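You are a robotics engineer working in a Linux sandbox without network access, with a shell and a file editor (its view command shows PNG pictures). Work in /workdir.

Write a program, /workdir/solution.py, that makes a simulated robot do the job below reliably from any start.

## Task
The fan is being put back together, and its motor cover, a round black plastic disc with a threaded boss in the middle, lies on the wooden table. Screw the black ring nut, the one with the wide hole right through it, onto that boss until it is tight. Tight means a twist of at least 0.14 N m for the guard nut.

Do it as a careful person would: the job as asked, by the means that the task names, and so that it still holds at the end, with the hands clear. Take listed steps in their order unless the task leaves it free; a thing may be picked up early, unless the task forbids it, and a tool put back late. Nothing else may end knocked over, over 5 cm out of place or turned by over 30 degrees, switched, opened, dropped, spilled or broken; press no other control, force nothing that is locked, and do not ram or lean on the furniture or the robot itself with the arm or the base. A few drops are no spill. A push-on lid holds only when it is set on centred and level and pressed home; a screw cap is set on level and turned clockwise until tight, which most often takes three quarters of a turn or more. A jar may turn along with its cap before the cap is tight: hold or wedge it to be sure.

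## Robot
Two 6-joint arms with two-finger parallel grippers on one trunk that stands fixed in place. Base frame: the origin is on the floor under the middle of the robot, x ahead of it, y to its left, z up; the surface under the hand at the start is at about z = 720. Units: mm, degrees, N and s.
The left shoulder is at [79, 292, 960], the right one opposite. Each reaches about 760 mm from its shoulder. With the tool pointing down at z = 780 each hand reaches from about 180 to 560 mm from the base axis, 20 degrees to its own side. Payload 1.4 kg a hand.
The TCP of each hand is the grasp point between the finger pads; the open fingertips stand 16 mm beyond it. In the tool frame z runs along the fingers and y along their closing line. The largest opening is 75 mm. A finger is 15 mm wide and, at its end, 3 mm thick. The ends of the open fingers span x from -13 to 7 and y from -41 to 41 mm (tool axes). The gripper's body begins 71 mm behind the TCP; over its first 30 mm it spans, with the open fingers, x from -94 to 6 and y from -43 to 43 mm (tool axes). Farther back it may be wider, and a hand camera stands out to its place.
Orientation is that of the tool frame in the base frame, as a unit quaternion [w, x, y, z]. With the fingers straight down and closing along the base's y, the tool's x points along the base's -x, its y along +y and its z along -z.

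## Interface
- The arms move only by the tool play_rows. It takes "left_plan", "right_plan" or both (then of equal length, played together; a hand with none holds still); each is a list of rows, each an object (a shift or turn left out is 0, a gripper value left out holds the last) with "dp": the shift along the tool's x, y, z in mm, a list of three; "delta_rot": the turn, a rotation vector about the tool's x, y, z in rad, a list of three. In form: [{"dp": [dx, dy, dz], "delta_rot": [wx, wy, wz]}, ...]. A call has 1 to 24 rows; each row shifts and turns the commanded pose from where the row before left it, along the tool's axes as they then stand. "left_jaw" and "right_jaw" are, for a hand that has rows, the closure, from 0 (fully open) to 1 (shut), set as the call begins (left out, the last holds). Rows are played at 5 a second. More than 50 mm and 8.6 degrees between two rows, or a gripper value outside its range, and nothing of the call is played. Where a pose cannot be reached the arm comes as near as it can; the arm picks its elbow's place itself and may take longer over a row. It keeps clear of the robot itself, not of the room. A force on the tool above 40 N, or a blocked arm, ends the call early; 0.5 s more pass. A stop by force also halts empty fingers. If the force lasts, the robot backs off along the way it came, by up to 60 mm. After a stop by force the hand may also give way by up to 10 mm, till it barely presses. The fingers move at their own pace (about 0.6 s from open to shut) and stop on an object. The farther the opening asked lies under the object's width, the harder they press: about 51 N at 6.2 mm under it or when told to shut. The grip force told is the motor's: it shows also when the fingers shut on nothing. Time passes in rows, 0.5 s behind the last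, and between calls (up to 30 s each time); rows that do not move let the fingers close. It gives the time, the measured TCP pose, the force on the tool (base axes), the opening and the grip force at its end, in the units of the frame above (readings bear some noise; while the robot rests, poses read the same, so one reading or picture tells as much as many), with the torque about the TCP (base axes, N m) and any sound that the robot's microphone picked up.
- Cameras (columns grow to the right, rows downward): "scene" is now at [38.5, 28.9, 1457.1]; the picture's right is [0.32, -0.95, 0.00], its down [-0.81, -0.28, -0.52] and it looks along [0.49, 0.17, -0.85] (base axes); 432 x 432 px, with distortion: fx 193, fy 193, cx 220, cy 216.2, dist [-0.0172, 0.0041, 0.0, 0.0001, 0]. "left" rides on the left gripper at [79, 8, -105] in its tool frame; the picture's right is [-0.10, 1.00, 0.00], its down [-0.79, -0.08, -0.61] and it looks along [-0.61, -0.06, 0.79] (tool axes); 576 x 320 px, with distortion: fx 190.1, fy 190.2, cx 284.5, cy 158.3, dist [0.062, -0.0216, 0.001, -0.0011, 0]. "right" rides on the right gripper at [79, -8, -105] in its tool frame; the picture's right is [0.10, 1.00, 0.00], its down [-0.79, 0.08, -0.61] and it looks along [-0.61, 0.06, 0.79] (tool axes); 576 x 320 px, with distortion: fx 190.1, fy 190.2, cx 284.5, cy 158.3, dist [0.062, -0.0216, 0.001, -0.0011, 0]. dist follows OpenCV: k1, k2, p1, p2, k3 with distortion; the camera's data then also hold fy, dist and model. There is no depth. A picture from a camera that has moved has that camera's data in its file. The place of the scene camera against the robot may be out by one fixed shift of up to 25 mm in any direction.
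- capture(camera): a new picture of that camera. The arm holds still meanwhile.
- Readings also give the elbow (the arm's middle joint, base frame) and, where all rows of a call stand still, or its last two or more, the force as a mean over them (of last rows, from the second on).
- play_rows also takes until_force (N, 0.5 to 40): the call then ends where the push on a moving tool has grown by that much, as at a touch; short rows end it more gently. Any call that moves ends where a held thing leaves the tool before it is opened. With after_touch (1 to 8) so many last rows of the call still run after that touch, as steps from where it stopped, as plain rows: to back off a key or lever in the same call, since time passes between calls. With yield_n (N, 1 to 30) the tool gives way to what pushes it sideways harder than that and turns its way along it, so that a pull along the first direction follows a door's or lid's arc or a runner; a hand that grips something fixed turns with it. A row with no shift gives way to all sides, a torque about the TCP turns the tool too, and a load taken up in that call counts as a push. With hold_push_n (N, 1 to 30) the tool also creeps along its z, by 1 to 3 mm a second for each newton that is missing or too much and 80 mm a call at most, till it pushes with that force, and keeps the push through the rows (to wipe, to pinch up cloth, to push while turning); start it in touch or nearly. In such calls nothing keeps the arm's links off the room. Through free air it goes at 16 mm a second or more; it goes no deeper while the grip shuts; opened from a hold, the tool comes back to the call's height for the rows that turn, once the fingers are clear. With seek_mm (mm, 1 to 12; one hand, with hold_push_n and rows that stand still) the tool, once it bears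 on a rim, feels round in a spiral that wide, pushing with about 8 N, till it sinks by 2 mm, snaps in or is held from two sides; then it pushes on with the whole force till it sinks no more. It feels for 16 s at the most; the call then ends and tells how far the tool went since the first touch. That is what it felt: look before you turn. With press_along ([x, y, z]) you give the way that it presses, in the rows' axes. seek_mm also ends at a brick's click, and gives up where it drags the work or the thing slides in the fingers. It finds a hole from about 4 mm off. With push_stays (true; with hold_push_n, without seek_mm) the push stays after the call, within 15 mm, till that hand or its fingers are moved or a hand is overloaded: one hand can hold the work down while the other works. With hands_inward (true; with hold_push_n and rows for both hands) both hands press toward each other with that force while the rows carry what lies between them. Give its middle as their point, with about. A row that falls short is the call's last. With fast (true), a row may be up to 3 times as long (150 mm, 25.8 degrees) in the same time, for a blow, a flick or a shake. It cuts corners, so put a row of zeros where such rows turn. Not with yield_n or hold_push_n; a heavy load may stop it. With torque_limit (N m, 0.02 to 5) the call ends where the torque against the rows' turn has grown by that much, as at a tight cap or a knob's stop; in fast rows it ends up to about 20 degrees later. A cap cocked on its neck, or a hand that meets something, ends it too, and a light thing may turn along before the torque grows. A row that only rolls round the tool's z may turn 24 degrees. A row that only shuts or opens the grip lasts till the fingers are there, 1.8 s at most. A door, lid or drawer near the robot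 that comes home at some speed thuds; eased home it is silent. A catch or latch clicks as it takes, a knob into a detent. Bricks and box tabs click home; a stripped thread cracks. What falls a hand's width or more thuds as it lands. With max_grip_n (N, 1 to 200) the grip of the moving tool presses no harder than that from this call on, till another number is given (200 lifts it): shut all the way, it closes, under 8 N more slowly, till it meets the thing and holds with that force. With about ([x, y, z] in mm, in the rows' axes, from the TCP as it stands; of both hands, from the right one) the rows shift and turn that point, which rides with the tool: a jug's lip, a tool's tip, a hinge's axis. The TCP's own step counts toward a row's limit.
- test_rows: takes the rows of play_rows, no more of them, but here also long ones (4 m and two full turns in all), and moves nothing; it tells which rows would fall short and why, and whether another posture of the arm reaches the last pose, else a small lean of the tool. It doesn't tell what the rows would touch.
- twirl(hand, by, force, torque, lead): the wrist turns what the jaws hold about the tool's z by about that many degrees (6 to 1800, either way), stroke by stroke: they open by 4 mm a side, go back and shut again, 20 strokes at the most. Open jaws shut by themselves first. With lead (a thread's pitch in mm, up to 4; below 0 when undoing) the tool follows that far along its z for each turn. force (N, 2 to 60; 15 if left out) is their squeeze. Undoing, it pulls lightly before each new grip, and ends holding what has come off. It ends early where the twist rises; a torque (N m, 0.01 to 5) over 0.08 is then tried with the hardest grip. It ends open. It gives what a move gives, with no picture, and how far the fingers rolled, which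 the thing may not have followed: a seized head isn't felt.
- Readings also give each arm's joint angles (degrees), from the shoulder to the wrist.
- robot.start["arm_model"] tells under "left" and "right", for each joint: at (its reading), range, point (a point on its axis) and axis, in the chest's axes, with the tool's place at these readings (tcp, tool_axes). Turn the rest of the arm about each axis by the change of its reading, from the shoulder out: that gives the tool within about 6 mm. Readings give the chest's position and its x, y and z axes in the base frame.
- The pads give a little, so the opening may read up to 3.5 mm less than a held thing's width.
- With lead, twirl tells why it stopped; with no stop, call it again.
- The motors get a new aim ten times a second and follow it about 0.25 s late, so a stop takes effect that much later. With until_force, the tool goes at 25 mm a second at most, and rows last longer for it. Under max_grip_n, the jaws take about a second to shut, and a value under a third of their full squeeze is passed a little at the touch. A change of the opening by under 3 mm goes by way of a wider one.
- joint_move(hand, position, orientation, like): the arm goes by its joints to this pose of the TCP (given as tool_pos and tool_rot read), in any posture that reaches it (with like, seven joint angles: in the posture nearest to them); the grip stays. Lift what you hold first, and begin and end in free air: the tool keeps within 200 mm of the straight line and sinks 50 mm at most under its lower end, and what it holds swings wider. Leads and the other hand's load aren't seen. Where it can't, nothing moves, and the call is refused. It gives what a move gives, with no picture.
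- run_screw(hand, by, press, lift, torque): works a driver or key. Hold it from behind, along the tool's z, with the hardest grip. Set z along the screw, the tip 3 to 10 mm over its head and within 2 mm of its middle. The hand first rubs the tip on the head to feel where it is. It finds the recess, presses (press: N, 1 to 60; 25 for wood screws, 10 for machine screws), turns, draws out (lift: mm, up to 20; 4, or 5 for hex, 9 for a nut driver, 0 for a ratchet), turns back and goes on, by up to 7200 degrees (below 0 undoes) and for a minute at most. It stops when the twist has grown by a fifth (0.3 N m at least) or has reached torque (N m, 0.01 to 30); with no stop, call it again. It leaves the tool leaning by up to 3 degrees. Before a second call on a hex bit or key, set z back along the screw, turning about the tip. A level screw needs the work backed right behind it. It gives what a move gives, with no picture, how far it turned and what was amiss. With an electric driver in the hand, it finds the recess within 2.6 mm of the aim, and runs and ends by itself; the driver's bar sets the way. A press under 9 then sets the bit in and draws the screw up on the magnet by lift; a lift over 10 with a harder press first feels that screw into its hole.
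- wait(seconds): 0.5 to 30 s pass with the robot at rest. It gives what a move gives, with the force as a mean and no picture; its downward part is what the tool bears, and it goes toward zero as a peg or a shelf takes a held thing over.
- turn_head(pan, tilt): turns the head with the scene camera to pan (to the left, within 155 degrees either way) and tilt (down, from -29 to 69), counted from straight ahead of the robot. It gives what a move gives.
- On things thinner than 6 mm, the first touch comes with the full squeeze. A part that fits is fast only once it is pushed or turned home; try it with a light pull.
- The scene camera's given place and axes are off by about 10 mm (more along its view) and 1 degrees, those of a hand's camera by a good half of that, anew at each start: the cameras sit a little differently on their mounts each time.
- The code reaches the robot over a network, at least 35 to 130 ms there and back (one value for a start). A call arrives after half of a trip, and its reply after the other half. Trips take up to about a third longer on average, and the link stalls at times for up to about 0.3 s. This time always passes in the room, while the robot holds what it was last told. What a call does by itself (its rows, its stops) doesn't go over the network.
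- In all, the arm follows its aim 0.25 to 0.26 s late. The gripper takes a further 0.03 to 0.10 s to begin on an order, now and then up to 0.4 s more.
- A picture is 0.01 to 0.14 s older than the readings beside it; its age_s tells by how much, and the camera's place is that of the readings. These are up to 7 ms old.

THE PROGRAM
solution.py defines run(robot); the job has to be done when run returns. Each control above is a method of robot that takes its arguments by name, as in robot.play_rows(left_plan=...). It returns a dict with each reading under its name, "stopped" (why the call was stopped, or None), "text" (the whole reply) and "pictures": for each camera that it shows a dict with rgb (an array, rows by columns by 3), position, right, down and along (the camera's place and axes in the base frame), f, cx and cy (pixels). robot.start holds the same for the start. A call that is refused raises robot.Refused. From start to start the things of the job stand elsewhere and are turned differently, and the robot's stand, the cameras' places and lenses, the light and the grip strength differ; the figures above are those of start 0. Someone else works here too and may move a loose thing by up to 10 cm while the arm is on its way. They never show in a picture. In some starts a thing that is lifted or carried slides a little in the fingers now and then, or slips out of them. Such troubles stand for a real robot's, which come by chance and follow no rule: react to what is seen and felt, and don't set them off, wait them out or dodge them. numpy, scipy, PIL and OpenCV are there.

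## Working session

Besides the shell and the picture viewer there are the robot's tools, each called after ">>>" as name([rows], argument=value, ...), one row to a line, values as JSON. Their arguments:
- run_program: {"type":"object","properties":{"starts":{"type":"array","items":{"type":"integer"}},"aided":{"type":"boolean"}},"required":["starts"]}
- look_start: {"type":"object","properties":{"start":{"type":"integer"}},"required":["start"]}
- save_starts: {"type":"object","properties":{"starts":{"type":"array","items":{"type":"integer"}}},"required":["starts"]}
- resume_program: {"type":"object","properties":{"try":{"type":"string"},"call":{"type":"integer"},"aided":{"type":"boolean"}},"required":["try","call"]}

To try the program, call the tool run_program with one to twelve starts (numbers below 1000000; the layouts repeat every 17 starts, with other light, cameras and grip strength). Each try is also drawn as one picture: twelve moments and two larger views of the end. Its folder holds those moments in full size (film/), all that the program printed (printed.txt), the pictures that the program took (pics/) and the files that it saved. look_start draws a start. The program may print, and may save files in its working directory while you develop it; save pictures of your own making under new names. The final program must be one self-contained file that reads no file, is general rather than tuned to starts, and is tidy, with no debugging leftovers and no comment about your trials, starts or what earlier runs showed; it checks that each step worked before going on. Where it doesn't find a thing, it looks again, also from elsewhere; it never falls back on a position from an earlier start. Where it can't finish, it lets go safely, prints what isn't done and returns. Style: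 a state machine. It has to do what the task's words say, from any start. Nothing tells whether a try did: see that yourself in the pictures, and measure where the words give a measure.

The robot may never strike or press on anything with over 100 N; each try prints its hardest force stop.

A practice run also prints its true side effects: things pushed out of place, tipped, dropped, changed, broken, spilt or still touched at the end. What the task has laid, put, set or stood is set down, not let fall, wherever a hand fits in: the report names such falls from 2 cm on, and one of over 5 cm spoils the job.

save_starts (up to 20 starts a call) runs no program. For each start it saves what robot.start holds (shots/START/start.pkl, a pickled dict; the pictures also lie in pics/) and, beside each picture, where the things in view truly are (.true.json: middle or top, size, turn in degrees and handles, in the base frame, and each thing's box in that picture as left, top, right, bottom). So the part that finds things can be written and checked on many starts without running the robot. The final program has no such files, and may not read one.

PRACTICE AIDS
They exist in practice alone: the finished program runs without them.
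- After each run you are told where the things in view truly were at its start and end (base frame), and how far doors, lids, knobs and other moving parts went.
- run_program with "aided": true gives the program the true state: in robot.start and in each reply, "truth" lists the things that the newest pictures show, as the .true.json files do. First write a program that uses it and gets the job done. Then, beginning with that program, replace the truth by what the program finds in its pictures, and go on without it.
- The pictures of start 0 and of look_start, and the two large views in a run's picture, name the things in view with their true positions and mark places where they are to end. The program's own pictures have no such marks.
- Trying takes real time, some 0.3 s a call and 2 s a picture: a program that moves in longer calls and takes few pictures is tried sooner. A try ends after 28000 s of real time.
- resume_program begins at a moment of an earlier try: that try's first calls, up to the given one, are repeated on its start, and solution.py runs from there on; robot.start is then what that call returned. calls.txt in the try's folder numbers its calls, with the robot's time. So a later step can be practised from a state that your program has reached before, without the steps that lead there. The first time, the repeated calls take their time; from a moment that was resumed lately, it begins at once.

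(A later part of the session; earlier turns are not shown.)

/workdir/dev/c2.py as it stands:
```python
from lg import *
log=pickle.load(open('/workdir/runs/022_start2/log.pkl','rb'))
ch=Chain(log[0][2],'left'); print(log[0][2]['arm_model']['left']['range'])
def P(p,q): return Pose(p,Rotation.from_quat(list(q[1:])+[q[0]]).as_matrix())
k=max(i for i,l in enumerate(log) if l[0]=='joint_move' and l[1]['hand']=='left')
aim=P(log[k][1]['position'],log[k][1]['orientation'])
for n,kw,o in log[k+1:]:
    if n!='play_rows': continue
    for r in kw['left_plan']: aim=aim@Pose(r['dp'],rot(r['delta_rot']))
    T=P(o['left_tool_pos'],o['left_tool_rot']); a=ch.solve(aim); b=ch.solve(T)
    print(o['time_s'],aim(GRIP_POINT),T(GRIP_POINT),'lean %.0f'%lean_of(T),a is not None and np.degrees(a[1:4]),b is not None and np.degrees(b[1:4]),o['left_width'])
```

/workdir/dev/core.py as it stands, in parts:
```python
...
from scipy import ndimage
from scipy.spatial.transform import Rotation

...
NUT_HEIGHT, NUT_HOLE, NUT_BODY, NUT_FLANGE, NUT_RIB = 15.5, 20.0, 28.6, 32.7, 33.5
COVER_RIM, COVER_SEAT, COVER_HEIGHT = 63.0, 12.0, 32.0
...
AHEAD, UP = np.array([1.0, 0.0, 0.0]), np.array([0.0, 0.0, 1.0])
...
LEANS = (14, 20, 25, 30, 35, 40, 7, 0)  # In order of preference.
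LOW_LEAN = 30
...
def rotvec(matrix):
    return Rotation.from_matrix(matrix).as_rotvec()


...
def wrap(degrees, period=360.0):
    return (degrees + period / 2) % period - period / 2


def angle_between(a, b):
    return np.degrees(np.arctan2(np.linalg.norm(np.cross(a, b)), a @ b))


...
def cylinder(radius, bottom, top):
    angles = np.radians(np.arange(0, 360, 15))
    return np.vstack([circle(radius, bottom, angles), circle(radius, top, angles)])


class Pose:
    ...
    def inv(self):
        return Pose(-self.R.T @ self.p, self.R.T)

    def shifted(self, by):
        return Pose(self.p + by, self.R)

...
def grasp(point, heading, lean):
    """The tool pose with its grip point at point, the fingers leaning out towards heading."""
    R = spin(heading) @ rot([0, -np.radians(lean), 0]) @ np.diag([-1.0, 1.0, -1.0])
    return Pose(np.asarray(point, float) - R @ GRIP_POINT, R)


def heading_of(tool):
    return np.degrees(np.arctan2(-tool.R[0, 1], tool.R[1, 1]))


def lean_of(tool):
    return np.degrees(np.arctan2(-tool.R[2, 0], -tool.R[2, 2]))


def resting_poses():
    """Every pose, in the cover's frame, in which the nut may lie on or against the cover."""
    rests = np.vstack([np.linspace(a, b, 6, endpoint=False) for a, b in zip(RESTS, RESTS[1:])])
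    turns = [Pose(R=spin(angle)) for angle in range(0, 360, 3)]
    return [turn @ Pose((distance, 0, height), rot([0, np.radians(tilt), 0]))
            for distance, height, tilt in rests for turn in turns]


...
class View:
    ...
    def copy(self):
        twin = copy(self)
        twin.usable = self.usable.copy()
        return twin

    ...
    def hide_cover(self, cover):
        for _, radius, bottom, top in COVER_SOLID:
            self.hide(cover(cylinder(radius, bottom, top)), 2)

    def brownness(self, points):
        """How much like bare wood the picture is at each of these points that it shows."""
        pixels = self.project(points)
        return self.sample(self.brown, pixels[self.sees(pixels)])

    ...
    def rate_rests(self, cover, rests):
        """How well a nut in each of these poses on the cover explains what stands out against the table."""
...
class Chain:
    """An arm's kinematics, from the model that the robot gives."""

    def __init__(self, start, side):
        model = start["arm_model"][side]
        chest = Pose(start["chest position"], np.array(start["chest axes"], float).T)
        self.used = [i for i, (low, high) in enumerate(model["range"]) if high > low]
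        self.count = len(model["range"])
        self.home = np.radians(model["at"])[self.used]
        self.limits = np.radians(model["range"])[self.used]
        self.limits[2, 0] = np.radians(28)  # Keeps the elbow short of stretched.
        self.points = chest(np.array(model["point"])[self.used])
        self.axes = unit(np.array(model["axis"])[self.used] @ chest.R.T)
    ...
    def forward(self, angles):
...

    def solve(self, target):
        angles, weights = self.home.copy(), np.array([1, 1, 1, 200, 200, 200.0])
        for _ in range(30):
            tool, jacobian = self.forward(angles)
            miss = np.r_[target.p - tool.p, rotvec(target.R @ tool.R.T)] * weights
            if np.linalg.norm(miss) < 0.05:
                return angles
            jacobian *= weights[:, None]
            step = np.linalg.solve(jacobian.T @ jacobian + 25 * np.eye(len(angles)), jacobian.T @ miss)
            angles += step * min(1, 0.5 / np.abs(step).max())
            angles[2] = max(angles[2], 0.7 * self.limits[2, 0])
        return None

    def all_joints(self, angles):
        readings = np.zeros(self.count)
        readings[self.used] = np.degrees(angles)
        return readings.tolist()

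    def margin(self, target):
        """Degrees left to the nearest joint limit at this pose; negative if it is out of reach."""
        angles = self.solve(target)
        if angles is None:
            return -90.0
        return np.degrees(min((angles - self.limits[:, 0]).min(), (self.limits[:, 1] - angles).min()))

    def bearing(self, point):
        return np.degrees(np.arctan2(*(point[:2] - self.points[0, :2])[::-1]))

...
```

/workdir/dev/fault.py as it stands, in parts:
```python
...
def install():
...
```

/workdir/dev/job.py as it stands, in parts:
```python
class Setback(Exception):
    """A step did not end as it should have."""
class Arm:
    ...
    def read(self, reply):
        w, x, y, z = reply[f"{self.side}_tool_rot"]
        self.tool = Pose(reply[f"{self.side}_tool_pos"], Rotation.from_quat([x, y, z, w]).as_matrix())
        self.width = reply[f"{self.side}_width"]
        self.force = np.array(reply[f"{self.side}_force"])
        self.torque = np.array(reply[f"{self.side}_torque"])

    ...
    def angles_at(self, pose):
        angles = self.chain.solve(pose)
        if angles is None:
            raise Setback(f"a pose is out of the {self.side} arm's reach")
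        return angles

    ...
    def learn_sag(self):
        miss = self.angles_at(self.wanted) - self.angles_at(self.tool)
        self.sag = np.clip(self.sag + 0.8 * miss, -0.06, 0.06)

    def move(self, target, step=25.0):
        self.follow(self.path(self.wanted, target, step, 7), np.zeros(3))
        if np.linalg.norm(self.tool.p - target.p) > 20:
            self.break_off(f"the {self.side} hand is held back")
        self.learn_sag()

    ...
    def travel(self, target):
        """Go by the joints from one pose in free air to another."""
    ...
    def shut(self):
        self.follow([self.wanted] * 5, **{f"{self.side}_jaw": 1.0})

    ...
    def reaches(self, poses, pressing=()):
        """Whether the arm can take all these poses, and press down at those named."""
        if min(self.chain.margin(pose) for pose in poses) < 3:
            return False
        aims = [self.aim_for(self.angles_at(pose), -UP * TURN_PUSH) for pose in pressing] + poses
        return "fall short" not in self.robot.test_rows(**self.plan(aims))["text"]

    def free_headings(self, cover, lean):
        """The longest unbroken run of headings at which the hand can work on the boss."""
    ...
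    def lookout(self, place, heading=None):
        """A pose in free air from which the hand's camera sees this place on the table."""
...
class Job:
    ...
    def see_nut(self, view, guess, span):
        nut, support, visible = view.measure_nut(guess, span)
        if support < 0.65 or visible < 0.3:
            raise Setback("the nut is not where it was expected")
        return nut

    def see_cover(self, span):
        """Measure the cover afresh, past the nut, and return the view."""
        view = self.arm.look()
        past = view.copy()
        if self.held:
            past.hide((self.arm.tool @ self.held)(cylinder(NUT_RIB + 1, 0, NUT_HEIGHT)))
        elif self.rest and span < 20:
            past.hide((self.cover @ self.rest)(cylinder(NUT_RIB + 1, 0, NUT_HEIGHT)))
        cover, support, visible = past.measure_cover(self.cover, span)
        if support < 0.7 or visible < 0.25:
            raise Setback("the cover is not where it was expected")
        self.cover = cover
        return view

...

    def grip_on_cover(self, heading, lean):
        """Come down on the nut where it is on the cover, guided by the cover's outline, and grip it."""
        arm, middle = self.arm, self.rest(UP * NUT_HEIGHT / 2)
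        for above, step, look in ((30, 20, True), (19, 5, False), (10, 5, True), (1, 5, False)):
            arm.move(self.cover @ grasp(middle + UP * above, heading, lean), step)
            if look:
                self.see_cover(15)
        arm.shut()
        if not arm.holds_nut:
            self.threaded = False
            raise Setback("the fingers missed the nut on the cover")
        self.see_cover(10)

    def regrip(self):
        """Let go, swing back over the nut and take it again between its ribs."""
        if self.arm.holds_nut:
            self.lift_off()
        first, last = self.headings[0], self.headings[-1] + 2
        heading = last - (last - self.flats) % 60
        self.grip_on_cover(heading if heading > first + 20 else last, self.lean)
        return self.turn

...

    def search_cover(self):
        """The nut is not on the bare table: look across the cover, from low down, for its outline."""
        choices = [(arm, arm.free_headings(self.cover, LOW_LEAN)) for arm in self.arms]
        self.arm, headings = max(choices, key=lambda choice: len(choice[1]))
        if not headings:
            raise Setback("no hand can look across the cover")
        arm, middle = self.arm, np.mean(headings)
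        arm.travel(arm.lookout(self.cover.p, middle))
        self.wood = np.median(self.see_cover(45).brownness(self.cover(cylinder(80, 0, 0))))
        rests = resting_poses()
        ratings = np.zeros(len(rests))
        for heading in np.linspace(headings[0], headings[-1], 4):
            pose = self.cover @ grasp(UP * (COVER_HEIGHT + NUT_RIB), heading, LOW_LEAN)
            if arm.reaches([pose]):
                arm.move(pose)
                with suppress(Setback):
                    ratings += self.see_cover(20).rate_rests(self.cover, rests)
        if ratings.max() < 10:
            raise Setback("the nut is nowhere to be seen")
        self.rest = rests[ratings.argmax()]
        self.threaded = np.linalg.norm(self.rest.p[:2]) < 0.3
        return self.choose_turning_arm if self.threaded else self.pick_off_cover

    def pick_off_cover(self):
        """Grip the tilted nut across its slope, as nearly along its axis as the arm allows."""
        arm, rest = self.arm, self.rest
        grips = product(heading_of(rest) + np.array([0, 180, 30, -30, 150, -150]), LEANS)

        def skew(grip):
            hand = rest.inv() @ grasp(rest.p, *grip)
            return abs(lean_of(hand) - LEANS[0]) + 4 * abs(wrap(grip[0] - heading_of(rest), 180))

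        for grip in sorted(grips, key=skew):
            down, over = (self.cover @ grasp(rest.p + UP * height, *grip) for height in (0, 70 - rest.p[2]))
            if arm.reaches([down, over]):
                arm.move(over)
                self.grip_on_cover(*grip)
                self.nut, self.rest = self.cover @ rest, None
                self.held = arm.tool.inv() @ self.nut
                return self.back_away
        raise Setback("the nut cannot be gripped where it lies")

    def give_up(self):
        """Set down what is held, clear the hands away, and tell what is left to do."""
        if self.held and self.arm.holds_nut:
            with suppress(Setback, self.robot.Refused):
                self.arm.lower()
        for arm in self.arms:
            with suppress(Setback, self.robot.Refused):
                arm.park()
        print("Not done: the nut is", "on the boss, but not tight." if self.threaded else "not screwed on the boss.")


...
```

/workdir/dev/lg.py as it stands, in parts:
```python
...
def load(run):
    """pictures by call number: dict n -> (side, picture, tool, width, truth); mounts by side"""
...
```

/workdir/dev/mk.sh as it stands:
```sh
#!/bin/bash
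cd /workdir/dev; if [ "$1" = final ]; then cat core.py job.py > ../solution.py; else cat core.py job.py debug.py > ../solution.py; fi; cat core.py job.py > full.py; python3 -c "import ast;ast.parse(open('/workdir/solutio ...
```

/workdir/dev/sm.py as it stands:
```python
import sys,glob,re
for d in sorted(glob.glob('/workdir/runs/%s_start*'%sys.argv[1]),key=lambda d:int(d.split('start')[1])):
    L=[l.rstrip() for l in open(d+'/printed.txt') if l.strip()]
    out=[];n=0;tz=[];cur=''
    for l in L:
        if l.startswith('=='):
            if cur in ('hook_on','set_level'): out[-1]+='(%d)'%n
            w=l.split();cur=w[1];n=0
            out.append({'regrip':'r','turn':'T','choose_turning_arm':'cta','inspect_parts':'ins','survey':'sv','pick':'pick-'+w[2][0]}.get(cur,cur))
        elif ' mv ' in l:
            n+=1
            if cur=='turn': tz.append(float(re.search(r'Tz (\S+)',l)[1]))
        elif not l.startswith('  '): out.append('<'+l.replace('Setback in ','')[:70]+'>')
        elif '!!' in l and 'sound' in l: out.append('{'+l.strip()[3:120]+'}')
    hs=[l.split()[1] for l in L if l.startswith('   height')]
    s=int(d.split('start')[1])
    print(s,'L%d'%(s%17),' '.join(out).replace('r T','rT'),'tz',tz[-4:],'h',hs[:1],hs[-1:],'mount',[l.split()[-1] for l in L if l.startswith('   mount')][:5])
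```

```bash
cd /workdir/dev && cat >> c2.py <<'E'
print()
for n,kw,o in log[-9:]:
    if n=='play_rows': print(o['time_s'],o['left_joint angles'],o['left_elbow'],o['left_force'],o['left_torque'],[(k,o[k]) for k in o if 'allow' in k or 'reach' in k]); print('    ',[np.array(r['dp']).round(1).tolist() for r in kw['left_plan']])
E
python3 c2.py | tail -16; ls /workdir/runs/022_start2/film
```

```text
142.9 [580.96 136.13 771.97] [569.89 136.77 762.68] lean 11 [78.54 22.35 65.8 ] [76.86 27.79 64.17] 74.8

134.4 [17.3, 67.1, 0.0, 41.1, 60.2, 91.0, 11.8] [312.8, 221.8, 1061.8] [-10.0, 2.9, -1.2] [0.04, -0.05, 0.05] [("left joints allow a turn about the tool's z of", [130.0, -110.0])]
     [[-6.1, -2.9, -3.5], [-0.5, -0.6, 0.2], [-0.6, -0.5, 0.2], [-0.6, -0.4, 0.2], [-0.7, -0.4, 0.2], [-0.7, -0.3, 0.2], [1.2, -0.5, 6.1], [1.5, 2.1, 1.4], [-0.5, 0.2, 0.1], [-0.7, -0.0, 0.1], [-0.7, 0.1, 0.1], [-0.7, 0.1, 0.1], [-0.7, 0.2, 0.1], [-0.6, 0.3, 0.0], [0.0, 0.0, 0.0]]
135.4 [17.3, 69.8, 0.0, 36.5, 61.9, 90.9, 11.5] [317.3, 218.1, 1053.3] [-8.8, 1.3, -0.6] [0.01, -0.1, 0.09] [("left joints allow a turn about the tool's z of", [130.0, -110.0])]
     [[-4.4, -0.7, 5.3], [0.0, 0.0, 0.0]]
136.9 [17.1, 74.5, 0.0, 30.4, 65.2, 90.4, 10.9] [322.8, 218.0, 1033.6] [-14.5, 3.0, 1.0] [-0.01, -0.07, 0.03] [("left joints allow a turn about the tool's z of", [130.0, -110.0])]
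     [[0.2, 0.7, 3.7], [0.2, 0.7, 3.8], [0.1, 0.7, 3.8], [0.0, 0.0, 0.0]]
138.1 [17.0, 76.6, 0.0, 28.1, 65.0, 90.3, 10.9] [328.6, 217.9, 1021.1] [-2.6, 0.6, -0.1] [0.02, 0.04, 0.0] [("left joints allow a turn about the tool's z of", [130.0, -110.0])]
     [[-1.2, 0.6, 5.5], [0.6, -0.2, 4.5], [0.0, 0.0, 0.0]]
139.7 [17.0, 79.9, 0.0, 26.2, 65.8, 90.8, 11.0] [328.8, 214.4, 1007.3] [4.3, -1.4, -4.0] [-0.04, 0.08, 0.03] [("left joints allow a turn about the tool's z of", [130.0, -110.0])]
     [[-2.3, 0.3, -1.8], [-1.3, 0.2, 3.1], [-1.3, 0.2, 3.1], [0.0, 0.0, 0.0]]
141.1 [17.1, 78.4, 0.0, 26.6, 65.9, 90.7, 11.1] [326.3, 217.4, 1015.8] [8.3, -2.6, -1.4] [0.04, 0.05, -0.01] [("left joints allow a turn about the tool's z of", [130.0, -110.0])]
     [[-10.7, -2.5, -10.9], [0.0, 0.0, 0.0], [0.0, 0.0, 0.0], [0.0, 0.0, 0.0], [0.0, 0.0, 0.0], [0.0, 0.0, 0.0]]
142.9 [17.1, 76.9, 0.0, 27.7, 64.3, 90.7, 11.1] [321.8, 219.8, 1019.1] [-8.6, 1.3, -0.1] [-0.01, -0.03, 0.02] [("left joints allow a turn about the tool's z of", [130.0, -110.0])]
     [[0.0, 0.0, 0.0], [0.0, 0.0, 0.0], [0.0, 0.0, 0.0], [0.0, 0.0, 0.0], [0.0, 0.0, 0.0]]
00_0s.png
01_13s.png
02_24s.png
03_41s.png
04_52s.png
05_63s.png
06_74s.png
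07_92s.png
08_95s.png
09_110s.png
10_124s.png
11_143s.png
```

```bash
cd /workdir/dev && cat > ed.py <<'E'
class F:
    def __init__(s,n): s.n=n; s.t=open(n).read()
    def sub(s,a,b):
        assert s.t.count(a)==1,(s.t.count(a),a)
        s.t=s.t.replace(a,b); open(s.n,'w').write(s.t)
    def between(s,a,b,new):
        i=s.t.index(a); k=s.t.index(b,i); s.t=s.t[:i]+new+s.t[k:]; open(s.n,'w').write(s.t)
c,j=F('/workdir/dev/core.py'),F('/workdir/dev/job.py')
E
python3 - <<'E'
from ed import *
c.between('    def solve(self, target):','    def all_joints','''    def solve(self, target):
        """Joint angles for this pose, or for one a little short of it with the elbow at its limit; else None."""
        angles, weights = self.home.copy(), np.array([1, 1, 1, 500, 500, 500.0])

        def damped_step():
            return np.linalg.solve(jacobian.T @ jacobian + 25 * np.eye(len(angles)), jacobian.T @ miss)

        for _ in range(30):
            tool, jacobian = self.forward(angles)
            miss = np.r_[target.p - tool.p, rotvec(target.R @ tool.R.T)] * weights
            jacobian *= weights[:, None]
            step = damped_step()
            if angles[2] <= self.limits[2, 0] and step[2] < 0:
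                jacobian[:, 2] = 0
                step = damped_step()
            if np.abs(step).max() < 1e-4:
                break
            angles += step * min(1, 0.5 / np.abs(step).max())
            angles[2] = max(angles[2], self.limits[2, 0])
        return angles if np.linalg.norm(miss) < 15 else None

''')
j.sub('''        miss = self.angles_at(self.wanted) - self.angles_at(self.tool)
        self.sag = np.clip(self.sag + 0.8 * miss, -0.06, 0.06)
''','''        angles = self.angles_at(self.wanted)
        sag = self.sag + 0.8 * (angles - self.angles_at(self.tool))
        jacobian = self.chain.forward(angles)[1] * self.chain.WEIGHTS[:, None]
        self.sag = lsq_linear(jacobian, jacobian @ sag, bounds=(-0.05, 0.05)).x
''')
c.sub('''        angles, weights = self.home.copy(), np.array([1, 1, 1, 500, 500, 500.0])
''','''        angles = self.home.copy()
''')
c.sub("tool.R.T)] * weights","tool.R.T)] * self.WEIGHTS")
c.sub("jacobian *= weights[:, None]","jacobian *= self.WEIGHTS[:, None]")
c.sub('''from the model that the robot gives."""
''','''from the model that the robot gives."""

    WEIGHTS = np.array([1.0, 1.0, 1.0, 500.0, 500.0, 500.0])  # Of a miss in mm and in radians.
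''')
c.sub("from scipy.spatial","from scipy.optimize import lsq_linear\nfrom scipy.spatial")
j.sub("if support < 0.7 or visible < 0.25:","if support < 0.6 or visible < 0.2:")
j.between('    def grip_on_cover','    def regrip','''    def grip_pose(self, above, heading, lean):
        """A tool pose over the nut on the cover; a tilted nut is gripped deeper."""
        middle = self.rest(UP * NUT_HEIGHT / 2)
        deeper = min(angle_between(self.rest.axis, UP) / 4, 7)
        return self.cover @ grasp(middle + UP * (above - deeper), heading, lean)

    def grip_on_cover(self, heading, lean):
        """Come down on the nut where it is on the cover, guided by the cover's outline, and grip it."""
        arm = self.arm
        for above, step, look in ((30, 20, True), (19, 5, not self.threaded), (10, 5, True), (1, 5, False)):
            arm.move(self.grip_pose(above, heading, lean), step)
            if look:
                view = self.see_cover(15)
                if np.linalg.norm(self.rest.p[:2]) > COVER_RIM - NUT_HOLE:
                    view.hide_cover(self.cover)
                    with suppress(Setback):
                        self.rest = self.cover.inv() @ self.see_nut(view, self.cover @ self.rest, 9)
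        arm.shut()
        if not arm.holds_nut:
            self.threaded = False
            raise Setback("the fingers missed the nut on the cover")
        self.see_cover(10)

''')
j.between('    def search_cover','    def give_up','''    def search_cover(self):
        """The nut is not on the bare table: look across the cover, from low down, for its outline."""
        choices = [(arm, arm.free_headings(self.cover, lean)) for arm, lean in product(self.arms, (LOW_LEAN, 10))]
        self.arm, headings = max(choices, key=lambda choice: len(choice[1]))
        if not headings:
            raise Setback("no hand can look across the cover")
        arm = self.arm
        arm.travel(arm.lookout(self.cover.p, np.mean(headings)))
        view = self.see_cover(45)
        self.wood = np.median(view.brownness(self.cover(cylinder(80, 0, 0))))
        rests = resting_poses()
        ratings = view.rate_rests(self.cover, rests)
        for heading in np.linspace(headings[0], headings[-1], 4):
            for lean in range(LOW_LEAN, 9, -5):
                pose = self.cover @ grasp(UP * (COVER_HEIGHT + NUT_RIB), heading, lean)
                if arm.reaches([pose, pose.shifted(-8 * AHEAD)]):
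                    with suppress(Setback):
                        arm.move(pose)
                        ratings += self.see_cover(20).rate_rests(self.cover, rests)
                    break
        if ratings.max() < 10:
            raise Setback("the nut is nowhere to be seen")
        self.rest = rests[ratings.argmax()]
        self.threaded = np.linalg.norm(self.rest.p[:2]) < 0.3
        return self.choose_turning_arm if self.threaded else self.pick_off_cover

    def pick_off_cover(self):
        """Grip the tilted nut across its slope, as nearly along its axis as the arm allows."""
        arm, outward = self.arm, heading_of(self.rest)

        def awkwardness(grip):
            off = wrap(grip[0] - outward)
            skew = lean_of(self.rest.inv() @ grasp(self.rest.p, *grip)) - LEANS[0]
            # Facing inward, the camera sees a nut near the rim against the black cover.
            blind = np.linalg.norm(self.rest.p[:2]) if abs(off) > 90 else 0
            return abs(skew) + 2 * abs(wrap(off, 180)) + 3 * max(blind - 35, 0)

        for grip in sorted(product(outward + np.array([0, 180, 30, -30, 150, -150]), LEANS), key=awkwardness):
            over = self.grip_pose(65 - self.rest.p[2], *grip)
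            if arm.reaches([self.grip_pose(0, *grip).shifted(6 * AHEAD), over]):
                arm.move(over)
                self.see_cover(15)
                self.grip_on_cover(*grip)
                self.nut, self.rest = self.cover @ self.rest, None
                self.held = arm.tool.inv() @ self.nut
                return self.back_away
        raise Setback("the nut cannot be gripped where it lies")

''')
E
./mk.sh; cat > c3.py <<'E'
from lg import *
import core_v2 as old, time
st=pickle.load(open('/workdir/shots/0/start.pkl','rb'))
rng=np.random.default_rng(0); bad=0; n=0; t=[0,0]
for side in ('left','right'):
    a,b=Chain(st,side),old.Chain(st,side)
    for _ in range(700):
        p=np.array([rng.uniform(220,660),rng.uniform(-250,250),rng.uniform(725,850)]); P=grasp(p,a.bearing(p)+rng.uniform(-110,110),rng.uniform(0,40))
        t0=time.time(); x=a.margin(P); t1=time.time(); y=b.margin(P); t[0]+=t1-t0; t[1]+=time.time()-t1
        n+=y>3
        if (x>0.01 or y>0.01) and abs(x-y)>0.1: bad+=1; print(side,p,x,y)
print(bad,n,t)
E
python3 c3.py
```

```text
0 801 [1.4381005764007568, 2.991588830947876]
```

```bash
cd /workdir/dev && cat > f_a.py <<'E'
SHORT = 1
FAULTS = {1: ('hook_on', 'drop', 4, 0), 2: ('hook_on', 'drop', 8, 0), 3: ('hook_on', 'drop', 80, -90), 6: ('hook_on', 'drop', 6, 90), 14: ('hook_on', 'drop', 15, -90),
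          12: ('hook_on', 'slide', 0, -6, 0), 4: ('hook_on', 'slide', 0, 0, 9), 5: ('hook_on', 'slide', 6, -2, -6),
          7: ('carry', 'slide', -5, -4, 8), 8: ('carry', 'moved', 'cover', 70, -60), 9: ('pick', 'moved', 'nut', -40, 70), 10: ('hook_on', 'slide', 0, 4, 0)}
install()
E
./mk.sh && cat fault.py f_a.py >> ../solution.py
```

```text
(no output)
```

>>> run_program(starts=[1,2,6,14,12,3,4,5,7,8,9,10], aided=true)

```text
start 1: the program ran to its end; ended at 197 s after 658 calls; force stops 0; side effects: none; picture: runs/023_start1/film.png
truly, at the start (base frame, mm): motor cover middle [267.0, 42.0, 736.0], turned 91.0 degrees; grease brush middle [343.0, 272.0, 724.0], turned -45.0 degrees; guard nut middle [566.0, -71.0, 728.0], turned -45.0 degrees; spinner nut middle [481.0, 226.0, 733.0], turned -45.0 degrees; steel parts dish middle [537.0, 141.0, 733.0], turned -45.0 degrees; small oil cup middle [297.0, 368.0, 734.0], turned -45.0 degrees; rim ring clip middle [360.0, 479.0, 727.0], turned to 80.0 degrees (shut 0.0, open 80.0)
truly, at the end (base frame, mm): motor cover middle [263.0, 67.0, 736.0], turned 84.0 degrees; small oil cup middle [297.0, 368.0, 734.0], turned -45.0 degrees; grease brush middle [343.0, 272.0, 724.0], turned -45.0 degrees; spinner nut middle [481.0, 226.0, 733.0], turned -45.0 degrees; guard nut middle [263.0, 67.0, 749.0], turned -47.0 degrees; steel parts dish middle [537.0, 141.0, 733.0], turned -45.0 degrees; left table drawer middle [322.0, 120.0, 611.0], slid to 0.0 (shut 0.0, open 300.0)
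truly, parts that move: rim ring clip turns from 0 (shut) to 80 (open) degrees: 80 at the start, 80 to 80 on the way, 80 at the end; left table drawer slides from 0 (shut) to 300 (open) mm: 0 at the start, 0 to 0 on the way, 0 at the end

start 2: the program ran to its end; ended at 288 s after 461 calls; force stops 0; side effects: none; picture: runs/023_start2/film.png
truly, at the start (base frame, mm): motor cover middle [547.0, 146.0, 736.0], turned -1.0 degrees; guard nut middle [550.0, -150.0, 728.0], turned -90.0 degrees; right table drawer middle [512.0, -298.0, 611.0], slid to 0.0 (shut 0.0, open 300.0); steel parts dish middle [680.0, 20.0, 733.0], turned -90.0 degrees; small oil cup middle [670.0, 350.0, 734.0], turned -90.0 degrees; grease brush middle [634.0, 250.0, 724.0], turned -90.0 degrees
truly, at the end (base frame, mm): motor cover middle [542.0, 147.0, 736.0], turned -6.0 degrees; guard nut middle [542.0, 147.0, 748.0], turned -10.0 degrees; right table drawer middle [512.0, -298.0, 611.0], slid to 0.0 (shut 0.0, open 300.0); grease brush middle [634.0, 250.0, 724.0], turned -90.0 degrees; left table drawer middle [512.0, 157.0, 611.0], slid to 0.0 (shut 0.0, open 300.0); small oil cup middle [670.0, 350.0, 734.0], turned -90.0 degrees
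truly, parts that move: right table drawer slides from 0 (shut) to 300 (open) mm: 0 at the start, 0 to 0 on the way, 0 at the end; left table drawer slides from 0 (shut) to 300 (open) mm: 0 at the start, 0 to 0 on the way, 0 at the end; rim ring clip turns from 0 (shut) to 80 (open) degrees: 80 at the start, 80 to 80 on the way, 80 at the end

start 6: the program ran to its end; ended at 171 s after 310 calls; force stops 0; side effects: none; picture: runs/023_start6/film.png
truly, at the start (base frame, mm): motor cover middle [469.0, 85.0, 736.0], turned 132.0 degrees; grease brush middle [342.0, 343.0, 724.0], turned -45.0 degrees; spinner nut middle [481.0, 297.0, 733.0], turned -45.0 degrees; steel parts dish middle [537.0, 212.0, 733.0], turned -45.0 degrees; left table drawer middle [322.0, 191.0, 611.0], slid to 0.0 (shut 0.0, open 300.0); small oil cup middle [297.0, 439.0, 734.0], turned -45.0 degrees; guard nut middle [566.0, 0.0, 728.0], turned -45.0 degrees; rim ring clip middle [360.0, 550.0, 727.0], turned to 80.0 degrees (shut 0.0, open 80.0)
truly, at the end (base frame, mm): motor cover middle [469.0, 85.0, 736.0], turned 133.0 degrees; grease brush middle [342.0, 343.0, 724.0], turned -45.0 degrees; small oil cup middle [297.0, 439.0, 734.0], turned -45.0 degrees; spinner nut middle [481.0, 297.0, 733.0], turned -45.0 degrees; steel parts dish middle [537.0, 212.0, 733.0], turned -45.0 degrees; guard nut middle [469.0, 85.0, 748.0], turned -16.0 degrees; left table drawer middle [322.0, 191.0, 611.0], slid to 0.0 (shut 0.0, open 300.0)
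truly, parts that move: left table drawer slides from 0 (shut) to 300 (open) mm: 0 at the start, 0 to 0 on the way, 0 at the end; rim ring clip turns from 0 (shut) to 80 (open) degrees: 80 at the start, 80 to 80 on the way, 80 at the end; right table drawer slides from 0 (shut) to 300 (open) mm: 0 at the start, 0 to 0 on the way, 0 at the end

start 14: the program ran to its end; ended at 297 s after 574 calls; force stops 0; side effects: none; picture: runs/023_start14/film.png
truly, at the start (base frame, mm): motor cover middle [316.0, 110.0, 736.0], turned -110.0 degrees; spinner nut middle [445.0, 262.0, 733.0], turned -45.0 degrees; grease brush middle [307.0, 307.0, 724.0], turned -45.0 degrees; guard nut middle [530.0, -35.0, 728.0], turned -45.0 degrees; steel parts dish middle [502.0, 177.0, 733.0], turned -45.0 degrees; small oil cup middle [262.0, 403.0, 734.0], turned -45.0 degrees; rim ring clip middle [325.0, 515.0, 727.0], turned to 80.0 degrees (shut 0.0, open 80.0); right table drawer middle [608.0, -166.0, 611.0], slid to 0.0 (shut 0.0, open 300.0)
truly, at the end (base frame, mm): motor cover middle [317.0, 108.0, 736.0], turned -110.0 degrees; grease brush middle [307.0, 307.0, 724.0], turned -45.0 degrees; small oil cup middle [262.0, 403.0, 734.0], turned -45.0 degrees; spinner nut middle [445.0, 262.0, 733.0], turned -45.0 degrees; guard nut middle [317.0, 108.0, 748.0], turned 93.0 degrees; steel parts dish middle [502.0, 177.0, 733.0], turned -45.0 degrees; left table drawer middle [286.0, 155.0, 611.0], slid to 0.0 (shut 0.0, open 300.0)
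truly, parts that move: rim ring clip turns from 0 (shut) to 80 (open) degrees: 80 at the start, 80 to 80 on the way, 80 at the end; right table drawer slides from 0 (shut) to 300 (open) mm: 0 at the start, 0 to 0 on the way, 0 at the end; left table drawer slides from 0 (shut) to 300 (open) mm: 0 at the start, 0 to 0 on the way, 0 at the end

start 12: the program ran to its end; ended at 177 s after 282 calls; force stops 0; side effects: motor cover was pushed out of place; picture: runs/023_start12/film.png
truly, at the start (base frame, mm): motor cover middle [301.0, 103.0, 736.0], turned 96.0 degrees; guard nut middle [566.0, -71.0, 728.0], turned -45.0 degrees; grease brush middle [343.0, 272.0, 724.0], turned -45.0 degrees; spinner nut middle [481.0, 226.0, 733.0], turned -45.0 degrees; small oil cup middle [297.0, 368.0, 734.0], turned -45.0 degrees; steel parts dish middle [537.0, 141.0, 733.0], turned -45.0 degrees; rim ring clip middle [360.0, 479.0, 727.0], turned to 80.0 degrees (shut 0.0, open 80.0)
truly, at the end (base frame, mm): motor cover middle [515.0, -38.0, 736.0], turned 45.0 degrees; small oil cup middle [297.0, 368.0, 734.0], turned -45.0 degrees; grease brush middle [343.0, 272.0, 724.0], turned -45.0 degrees; spinner nut middle [481.0, 226.0, 733.0], turned -45.0 degrees; rim ring clip middle [360.0, 479.0, 727.0], turned to 80.0 degrees (shut 0.0, open 80.0); steel parts dish middle [537.0, 141.0, 733.0], turned -45.0 degrees; left table drawer middle [322.0, 120.0, 611.0], slid to 0.0 (shut 0.0, open 300.0); guard nut middle [515.0, -38.0, 749.0], turned -152.0 degrees
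truly, parts that move: rim ring clip turns from 0 (shut) to 80 (open) degrees: 80 at the start, 80 to 80 on the way, 80 at the end; left table drawer slides from 0 (shut) to 300 (open) mm: 0 at the start, 0 to 0 on the way, 0 at the end

start 3: the program ran to its end; ended at 162 s after 292 calls; force stops 0; side effects: none; picture: runs/023_start3/film.png
truly, at the start (base frame, mm): motor cover middle [339.0, 87.0, 736.0], turned 156.0 degrees; guard nut middle [566.0, -71.0, 728.0], turned -45.0 degrees; grease brush middle [343.0, 272.0, 724.0], turned -45.0 degrees; spinner nut middle [481.0, 226.0, 733.0], turned -45.0 degrees; small oil cup middle [297.0, 368.0, 734.0], turned -45.0 degrees; steel parts dish middle [537.0, 141.0, 733.0], turned -45.0 degrees; right table drawer middle [643.0, -202.0, 611.0], slid to 0.0 (shut 0.0, open 300.0); rim ring clip middle [360.0, 479.0, 727.0], turned to 80.0 degrees (shut 0.0, open 80.0)
truly, at the end (base frame, mm): motor cover middle [337.0, 86.0, 736.0], turned 156.0 degrees; small oil cup middle [297.0, 368.0, 734.0], turned -45.0 degrees; grease brush middle [343.0, 272.0, 724.0], turned -45.0 degrees; spinner nut middle [481.0, 226.0, 733.0], turned -45.0 degrees; guard nut middle [337.0, 86.0, 748.0], turned 89.0 degrees; steel parts dish middle [537.0, 141.0, 733.0], turned -45.0 degrees; left table drawer middle [322.0, 120.0, 611.0], slid to 0.0 (shut 0.0, open 300.0)
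truly, parts that move: right table drawer slides from 0 (shut) to 300 (open) mm: 0 at the start, 0 to 0 on the way, 0 at the end; rim ring clip turns from 0 (shut) to 80 (open) degrees: 80 at the start, 80 to 80 on the way, 80 at the end; left table drawer slides from 0 (shut) to 300 (open) mm: 0 at the start, 0 to 0 on the way, 0 at the end

start 4: the program ran to its end; ended at 123 s after 218 calls; force stops 0; side effects: none; picture: runs/023_start4/film.png
truly, at the start (base frame, mm): motor cover middle [305.0, -11.0, 736.0], turned 63.0 degrees; grease brush middle [343.0, 272.0, 724.0], turned -45.0 degrees; spinner nut middle [481.0, 226.0, 733.0], turned -45.0 degrees; small oil cup middle [297.0, 368.0, 734.0], turned -45.0 degrees; guard nut middle [566.0, -71.0, 728.0], turned -45.0 degrees; steel parts dish middle [537.0, 141.0, 733.0], turned -45.0 degrees; left table drawer middle [322.0, 120.0, 611.0], slid to 0.0 (shut 0.0, open 300.0)
truly, at the end (base frame, mm): motor cover middle [306.0, -13.0, 736.0], turned 63.0 degrees; small oil cup middle [297.0, 368.0, 734.0], turned -45.0 degrees; grease brush middle [343.0, 272.0, 724.0], turned -45.0 degrees; rim ring clip middle [360.0, 479.0, 727.0], turned to 80.0 degrees (shut 0.0, open 80.0); spinner nut middle [481.0, 226.0, 733.0], turned -45.0 degrees; guard nut middle [306.0, -13.0, 749.0], turned -92.0 degrees; steel parts dish middle [537.0, 141.0, 733.0], turned -45.0 degrees; left table drawer middle [322.0, 120.0, 611.0], slid to 0.0 (shut 0.0, open 300.0)
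truly, parts that move: left table drawer slides from 0 (shut) to 300 (open) mm: 0 at the start, 0 to 0 on the way, 0 at the end; rim ring clip turns from 0 (shut) to 80 (open) degrees: 80 at the start, 80 to 80 on the way, 80 at the end; right table drawer slides from 0 (shut) to 300 (open) mm: 0 at the start, 0 to 0 on the way, 0 at the end

start 5: the program ran to its end; ended at 128 s after 231 calls; force stops 0; side effects: none; picture: runs/023_start5/film.png
truly, at the start (base frame, mm): motor cover middle [383.0, -40.0, 736.0], turned -73.0 degrees; guard nut middle [566.0, -71.0, 728.0], turned -45.0 degrees; grease brush middle [343.0, 272.0, 724.0], turned -45.0 degrees; spinner nut middle [481.0, 226.0, 733.0], turned -45.0 degrees; right table drawer middle [643.0, -202.0, 611.0], slid to 0.0 (shut 0.0, open 300.0); small oil cup middle [297.0, 368.0, 734.0], turned -45.0 degrees; steel parts dish middle [537.0, 141.0, 733.0], turned -45.0 degrees
truly, at the end (base frame, mm): motor cover middle [381.0, -58.0, 736.0], turned -78.0 degrees; small oil cup middle [297.0, 368.0, 734.0], turned -45.0 degrees; grease brush middle [343.0, 272.0, 724.0], turned -45.0 degrees; spinner nut middle [481.0, 226.0, 733.0], turned -45.0 degrees; rim ring clip middle [360.0, 479.0, 727.0], turned to 80.0 degrees (shut 0.0, open 80.0); guard nut middle [381.0, -58.0, 748.0], turned 111.0 degrees; steel parts dish middle [537.0, 141.0, 733.0], turned -45.0 degrees; left table drawer middle [322.0, 120.0, 611.0], slid to 0.0 (shut 0.0, open 300.0)
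truly, parts that move: right table drawer slides from 0 (shut) to 300 (open) mm: 0 at the start, 0 to 0 on the way, 0 at the end; rim ring clip turns from 0 (shut) to 80 (open) degrees: 80 at the start, 80 to 80 on the way, 80 at the end; left table drawer slides from 0 (shut) to 300 (open) mm: 0 at the start, 0 to 0 on the way, 0 at the end

start 7: the program ran to its end; ended at 94 s after 156 calls; force stops 0; side effects: none; picture: runs/023_start7/film.png
truly, at the start (base frame, mm): motor cover middle [320.0, 26.0, 736.0], turned 132.0 degrees; grease brush middle [343.0, 272.0, 724.0], turned -45.0 degrees; spinner nut middle [481.0, 226.0, 733.0], turned -45.0 degrees; steel parts dish middle [537.0, 141.0, 733.0], turned -45.0 degrees; small oil cup middle [297.0, 368.0, 734.0], turned -45.0 degrees; left table drawer middle [322.0, 120.0, 611.0], slid to 0.0 (shut 0.0, open 300.0); guard nut middle [566.0, -71.0, 728.0], turned -45.0 degrees; rim ring clip middle [360.0, 479.0, 727.0], turned to 80.0 degrees (shut 0.0, open 80.0); right table drawer middle [643.0, -202.0, 611.0], slid to 0.0 (shut 0.0, open 300.0)
truly, at the end (base frame, mm): motor cover middle [318.0, 25.0, 736.0], turned 132.0 degrees; small oil cup middle [297.0, 368.0, 734.0], turned -45.0 degrees; grease brush middle [343.0, 272.0, 724.0], turned -45.0 degrees; rim ring clip middle [360.0, 479.0, 727.0], turned to 80.0 degrees (shut 0.0, open 80.0); spinner nut middle [481.0, 226.0, 733.0], turned -45.0 degrees; guard nut middle [318.0, 25.0, 749.0], turned -92.0 degrees; steel parts dish middle [537.0, 141.0, 733.0], turned -45.0 degrees; left table drawer middle [322.0, 120.0, 611.0], slid to 0.0 (shut 0.0, open 300.0)
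truly, parts that move: left table drawer slides from 0 (shut) to 300 (open) mm: 0 at the start, 0 to 0 on the way, 0 at the end; rim ring clip turns from 0 (shut) to 80 (open) degrees: 80 at the start, 80 to 80 on the way, 80 at the end; right table drawer slides from 0 (shut) to 300 (open) mm: 0 at the start, 0 to 0 on the way, 0 at the end

start 8: the program ran to its end; ended at 163 s after 300 calls; force stops 0; side effects: motor cover was pushed out of place; picture: runs/023_start8/film.png
truly, at the start (base frame, mm): motor cover middle [425.0, 30.0, 736.0], turned 19.0 degrees; grease brush middle [343.0, 272.0, 724.0], turned -45.0 degrees; spinner nut middle [481.0, 226.0, 733.0], turned -45.0 degrees; guard nut middle [566.0, -71.0, 728.0], turned -45.0 degrees; steel parts dish middle [537.0, 141.0, 733.0], turned -45.0 degrees; small oil cup middle [297.0, 368.0, 734.0], turned -45.0 degrees; left table drawer middle [322.0, 120.0, 611.0], slid to 0.0 (shut 0.0, open 300.0); right table drawer middle [643.0, -202.0, 611.0], slid to 0.0 (shut 0.0, open 300.0); rim ring clip middle [360.0, 479.0, 727.0], turned to 80.0 degrees (shut 0.0, open 80.0)
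truly, at the end (base frame, mm): motor cover middle [361.0, 28.0, 736.0], turned 36.0 degrees; small oil cup middle [297.0, 368.0, 734.0], turned -45.0 degrees; grease brush middle [343.0, 272.0, 724.0], turned -45.0 degrees; spinner nut middle [481.0, 226.0, 733.0], turned -45.0 degrees; guard nut middle [361.0, 28.0, 748.0], turned 28.0 degrees; steel parts dish middle [537.0, 141.0, 733.0], turned -45.0 degrees; left table drawer middle [322.0, 120.0, 611.0], slid to 0.0 (shut 0.0, open 300.0)
truly, parts that move: left table drawer slides from 0 (shut) to 300 (open) mm: 0 at the start, 0 to 0 on the way, 0 at the end; right table drawer slides from 0 (shut) to 300 (open) mm: 0 at the start, 0 to 0 on the way, 0 at the end; rim ring clip turns from 0 (shut) to 80 (open) degrees: 80 at the start, 80 to 80 on the way, 80 at the end

start 9: the program ran to its end; ended at 124 s after 223 calls; force stops 0; side effects: none; picture: runs/023_start9/film.png
truly, at the start (base frame, mm): motor cover middle [362.0, -61.0, 736.0], turned 129.0 degrees; grease brush middle [343.0, 272.0, 724.0], turned -45.0 degrees; spinner nut middle [481.0, 226.0, 733.0], turned -45.0 degrees; left table drawer middle [322.0, 120.0, 611.0], slid to 0.0 (shut 0.0, open 300.0); steel parts dish middle [537.0, 141.0, 733.0], turned -45.0 degrees; guard nut middle [566.0, -71.0, 728.0], turned -45.0 degrees; small oil cup middle [297.0, 368.0, 734.0], turned -45.0 degrees
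truly, at the end (base frame, mm): motor cover middle [369.0, -72.0, 736.0], turned 133.0 degrees; small oil cup middle [297.0, 368.0, 734.0], turned -45.0 degrees; grease brush middle [343.0, 272.0, 724.0], turned -45.0 degrees; spinner nut middle [481.0, 226.0, 733.0], turned -45.0 degrees; rim ring clip middle [360.0, 479.0, 727.0], turned to 80.0 degrees (shut 0.0, open 80.0); guard nut middle [369.0, -72.0, 748.0], turned 108.0 degrees; steel parts dish middle [537.0, 141.0, 733.0], turned -45.0 degrees; left table drawer middle [322.0, 120.0, 611.0], slid to 0.0 (shut 0.0, open 300.0)
truly, parts that move: left table drawer slides from 0 (shut) to 300 (open) mm: 0 at the start, 0 to 0 on the way, 0 at the end; rim ring clip turns from 0 (shut) to 80 (open) degrees: 80 at the start, 80 to 80 on the way, 80 at the end; right table drawer slides from 0 (shut) to 300 (open) mm: 0 at the start, 0 to 0 on the way, 0 at the end

start 10: the program ran to its end; ended at 95 s after 164 calls; force stops 0; side effects: none; picture: runs/023_start10/film.png
truly, at the start (base frame, mm): motor cover middle [298.0, 102.0, 736.0], turned -17.0 degrees; grease brush middle [343.0, 272.0, 724.0], turned -45.0 degrees; guard nut middle [566.0, -71.0, 728.0], turned -45.0 degrees; spinner nut middle [481.0, 226.0, 733.0], turned -45.0 degrees; small oil cup middle [297.0, 368.0, 734.0], turned -45.0 degrees; steel parts dish middle [537.0, 141.0, 733.0], turned -45.0 degrees; left table drawer middle [322.0, 120.0, 611.0], slid to 0.0 (shut 0.0, open 300.0); rim ring clip middle [360.0, 479.0, 727.0], turned to 80.0 degrees (shut 0.0, open 80.0); right table drawer middle [643.0, -202.0, 611.0], slid to 0.0 (shut 0.0, open 300.0)
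truly, at the end (base frame, mm): motor cover middle [298.0, 100.0, 736.0], turned -16.0 degrees; small oil cup middle [297.0, 368.0, 734.0], turned -45.0 degrees; grease brush middle [343.0, 272.0, 724.0], turned -45.0 degrees; guard nut middle [298.0, 100.0, 748.0], turned -139.0 degrees; rim ring clip middle [360.0, 479.0, 727.0], turned to 80.0 degrees (shut 0.0, open 80.0); spinner nut middle [481.0, 226.0, 733.0], turned -45.0 degrees; steel parts dish middle [537.0, 141.0, 733.0], turned -45.0 degrees; left table drawer middle [322.0, 120.0, 611.0], slid to 0.0 (shut 0.0, open 300.0)
truly, parts that move: left table drawer slides from 0 (shut) to 300 (open) mm: 0 at the start, 0 to 0 on the way, 0 at the end; rim ring clip turns from 0 (shut) to 80 (open) degrees: 80 at the start, 80 to 80 on the way, 80 at the end; right table drawer slides from 0 (shut) to 300 (open) mm: 0 at the start, 0 to 0 on the way, 0 at the end
```

```bash
cd /workdir; python3 dev/sm.py 023 | sed 's/ mount.*//; s/<Traceback.*//' | cut -c1-900; grep -h -A12 Traceback runs/023_start*/printed.txt | grep -v '^ *$' | head -30; grep ' rest ' runs/023_start*/printed.txt | cut -c1-170
```

```text
1 L1 sv ins pick-r carry <FAULT at hook_on ('drop', 4, 0)> <hook_on: injected drop> recover sv search_cover pick_off_cover back_away carry carry hook_on <hook_on: the nut does not go over the boss>(7) recover back_away carry hook_on(7) set_level(1) T cta rT <short end> tz [-0.02, 0.01, 0.06, 0.0] h ['22.25'] ['20.75']
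2 L2 sv ins pick-r carry hand_on put_down sv ins pick-l carry <FAULT at hook_on ('drop', 8, 0)> <hook_on: injected drop> recover sv search_cover pick_off_cover back_away carry hand_on put_down sv ins pick-l carry hook_on(6) set_level(1) T cta rT <short end> tz [-0.03, -0.02, 0.03, 0.03] h ['20.5'] ['19.25']
3 L3 sv ins pick-r carry <FAULT at hook_on ('drop', 80, -90)> <hook_on: injected drop> recover sv ins pick-l carry hook_on(4) set_level(1) T cta rT <short end> tz [0.01, 0.0, 0.02, -0.05] h ['20.25'] ['19.25']
4 L4 sv ins pick-r carry <FAULT at hook_on ('slide', 0, 0, 9)> hook_on <hook_on: the nut does not go over the boss>(7) recover back_away carry hook_on(4) set_level(1) T cta rT <short end> tz [-0.02, -0.04, 0.04, -0.04] h ['20.5'] ['20.5']
5 L5 sv ins pick-r carry <FAULT at hook_on ('slide', 6, -2, -6)> hook_on <hook_on: the nut does not go over the boss>(7) recover back_away carry hook_on(6) set_level(1) T cta rT <short end> tz [0.01, -0.03, 0.03, 0.0] h ['20.5'] ['19.5']
6 L6 sv ins pick-l carry <FAULT at hook_on ('drop', 6, 90)> <hook_on: injected drop> recover sv search_cover pick_off_cover back_away carry hook_on(4) set_level(1) T cta rT <short end> tz [-0.04, 0.03, -0.01, -0.04] h ['20.75'] ['19.25']
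7 L7 sv ins pick-r <FAULT at carry ('slide', -5, -4, 8)> carry hook_on(4) set_level(1) T cta rT <short end> tz [0.0, 0.05, 0.07, -0.02] h ['21.0'] ['20.25']
8 L8 sv ins pick-r <FAULT at carry ('moved', 'cover', 70, -60)> carry <carry: the cover is not where it was expected> recover put_down sv ins pick-l carry hook_on(5) set_level(1) T cta rT <short end> tz [0.01, 0.03, 0.01, 0.02] h ['20.5'] ['19.25']
9 L9 sv ins <FAULT at pick ('moved', 'nut', -40, 70)> pick-r <pick: the nut is not where it was expected> recover sv ins pick-r carry hook_on(6) set_level(1) T cta rT <short end> tz [-0.06, 0.05, 0.05, -0.03] h ['20.5'] ['19.5']
10 L10 sv ins pick-r carry <FAULT at hook_on ('slide', 0, 4, 0)> hook_on(4) set_level(1) T cta rT <short end> tz [-0.01, 0.03, -0.04, -0.02] h ['20.75'] ['20.0']
12 L12 sv ins pick-r carry <FAULT at hook_on ('slide', 0, -6, 0)> hook_on <hook_on: the nut does not go over the boss>(7) recover put_down sv ins pick-r carry hook_on(4) set_level(1) T cta rT <short end> tz [-0.03, 0.0, 0.04, -0.06] h ['21.25'] ['20.5']
14 L14 sv ins pick-l carry <FAULT at hook_on ('drop', 15, -90)> <hook_on: injected drop> recover sv search_cover pick_off_cover <pick_off_cover: right hand out of reach, approached as far as the arm > recover sv search_cover pick_off_cover back_away carry hand_on put_down sv ins pick-l carry hook_on(4) set_level(1) T cta rT <short end> tz [0.01, 0.03, 0.01, -0.01] h ['20.75'] ['19.75']
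runs/023_start1/printed.txt:   rest [-1.6  5.9 32.8] tilt 28 TRUE [264  49 754] y50 t30 [267  42 736] y91 t0
runs/023_start14/printed.txt:   rest [-32.9  -1.7  28.1] tilt 38 TRUE [280 107 748] y-83 t36 [316 110 736] y-110 t0
runs/023_start14/printed.txt:   rest [-32.5  -5.1  28.1] tilt 38 TRUE [281 104 748] y-83 t36 [316 110 736] y-110 t0
runs/023_start2/printed.txt:   rest [12.3 -3.3 33.5] tilt 31 TRUE [559 141 754] y-88 t31 [547 146 736] y-1 t0
runs/023_start6/printed.txt:   rest [ 5.5  8.5 33.2] tilt 30 TRUE [475  93 754] y-30 t32 [469  85 736] y132 t0
```

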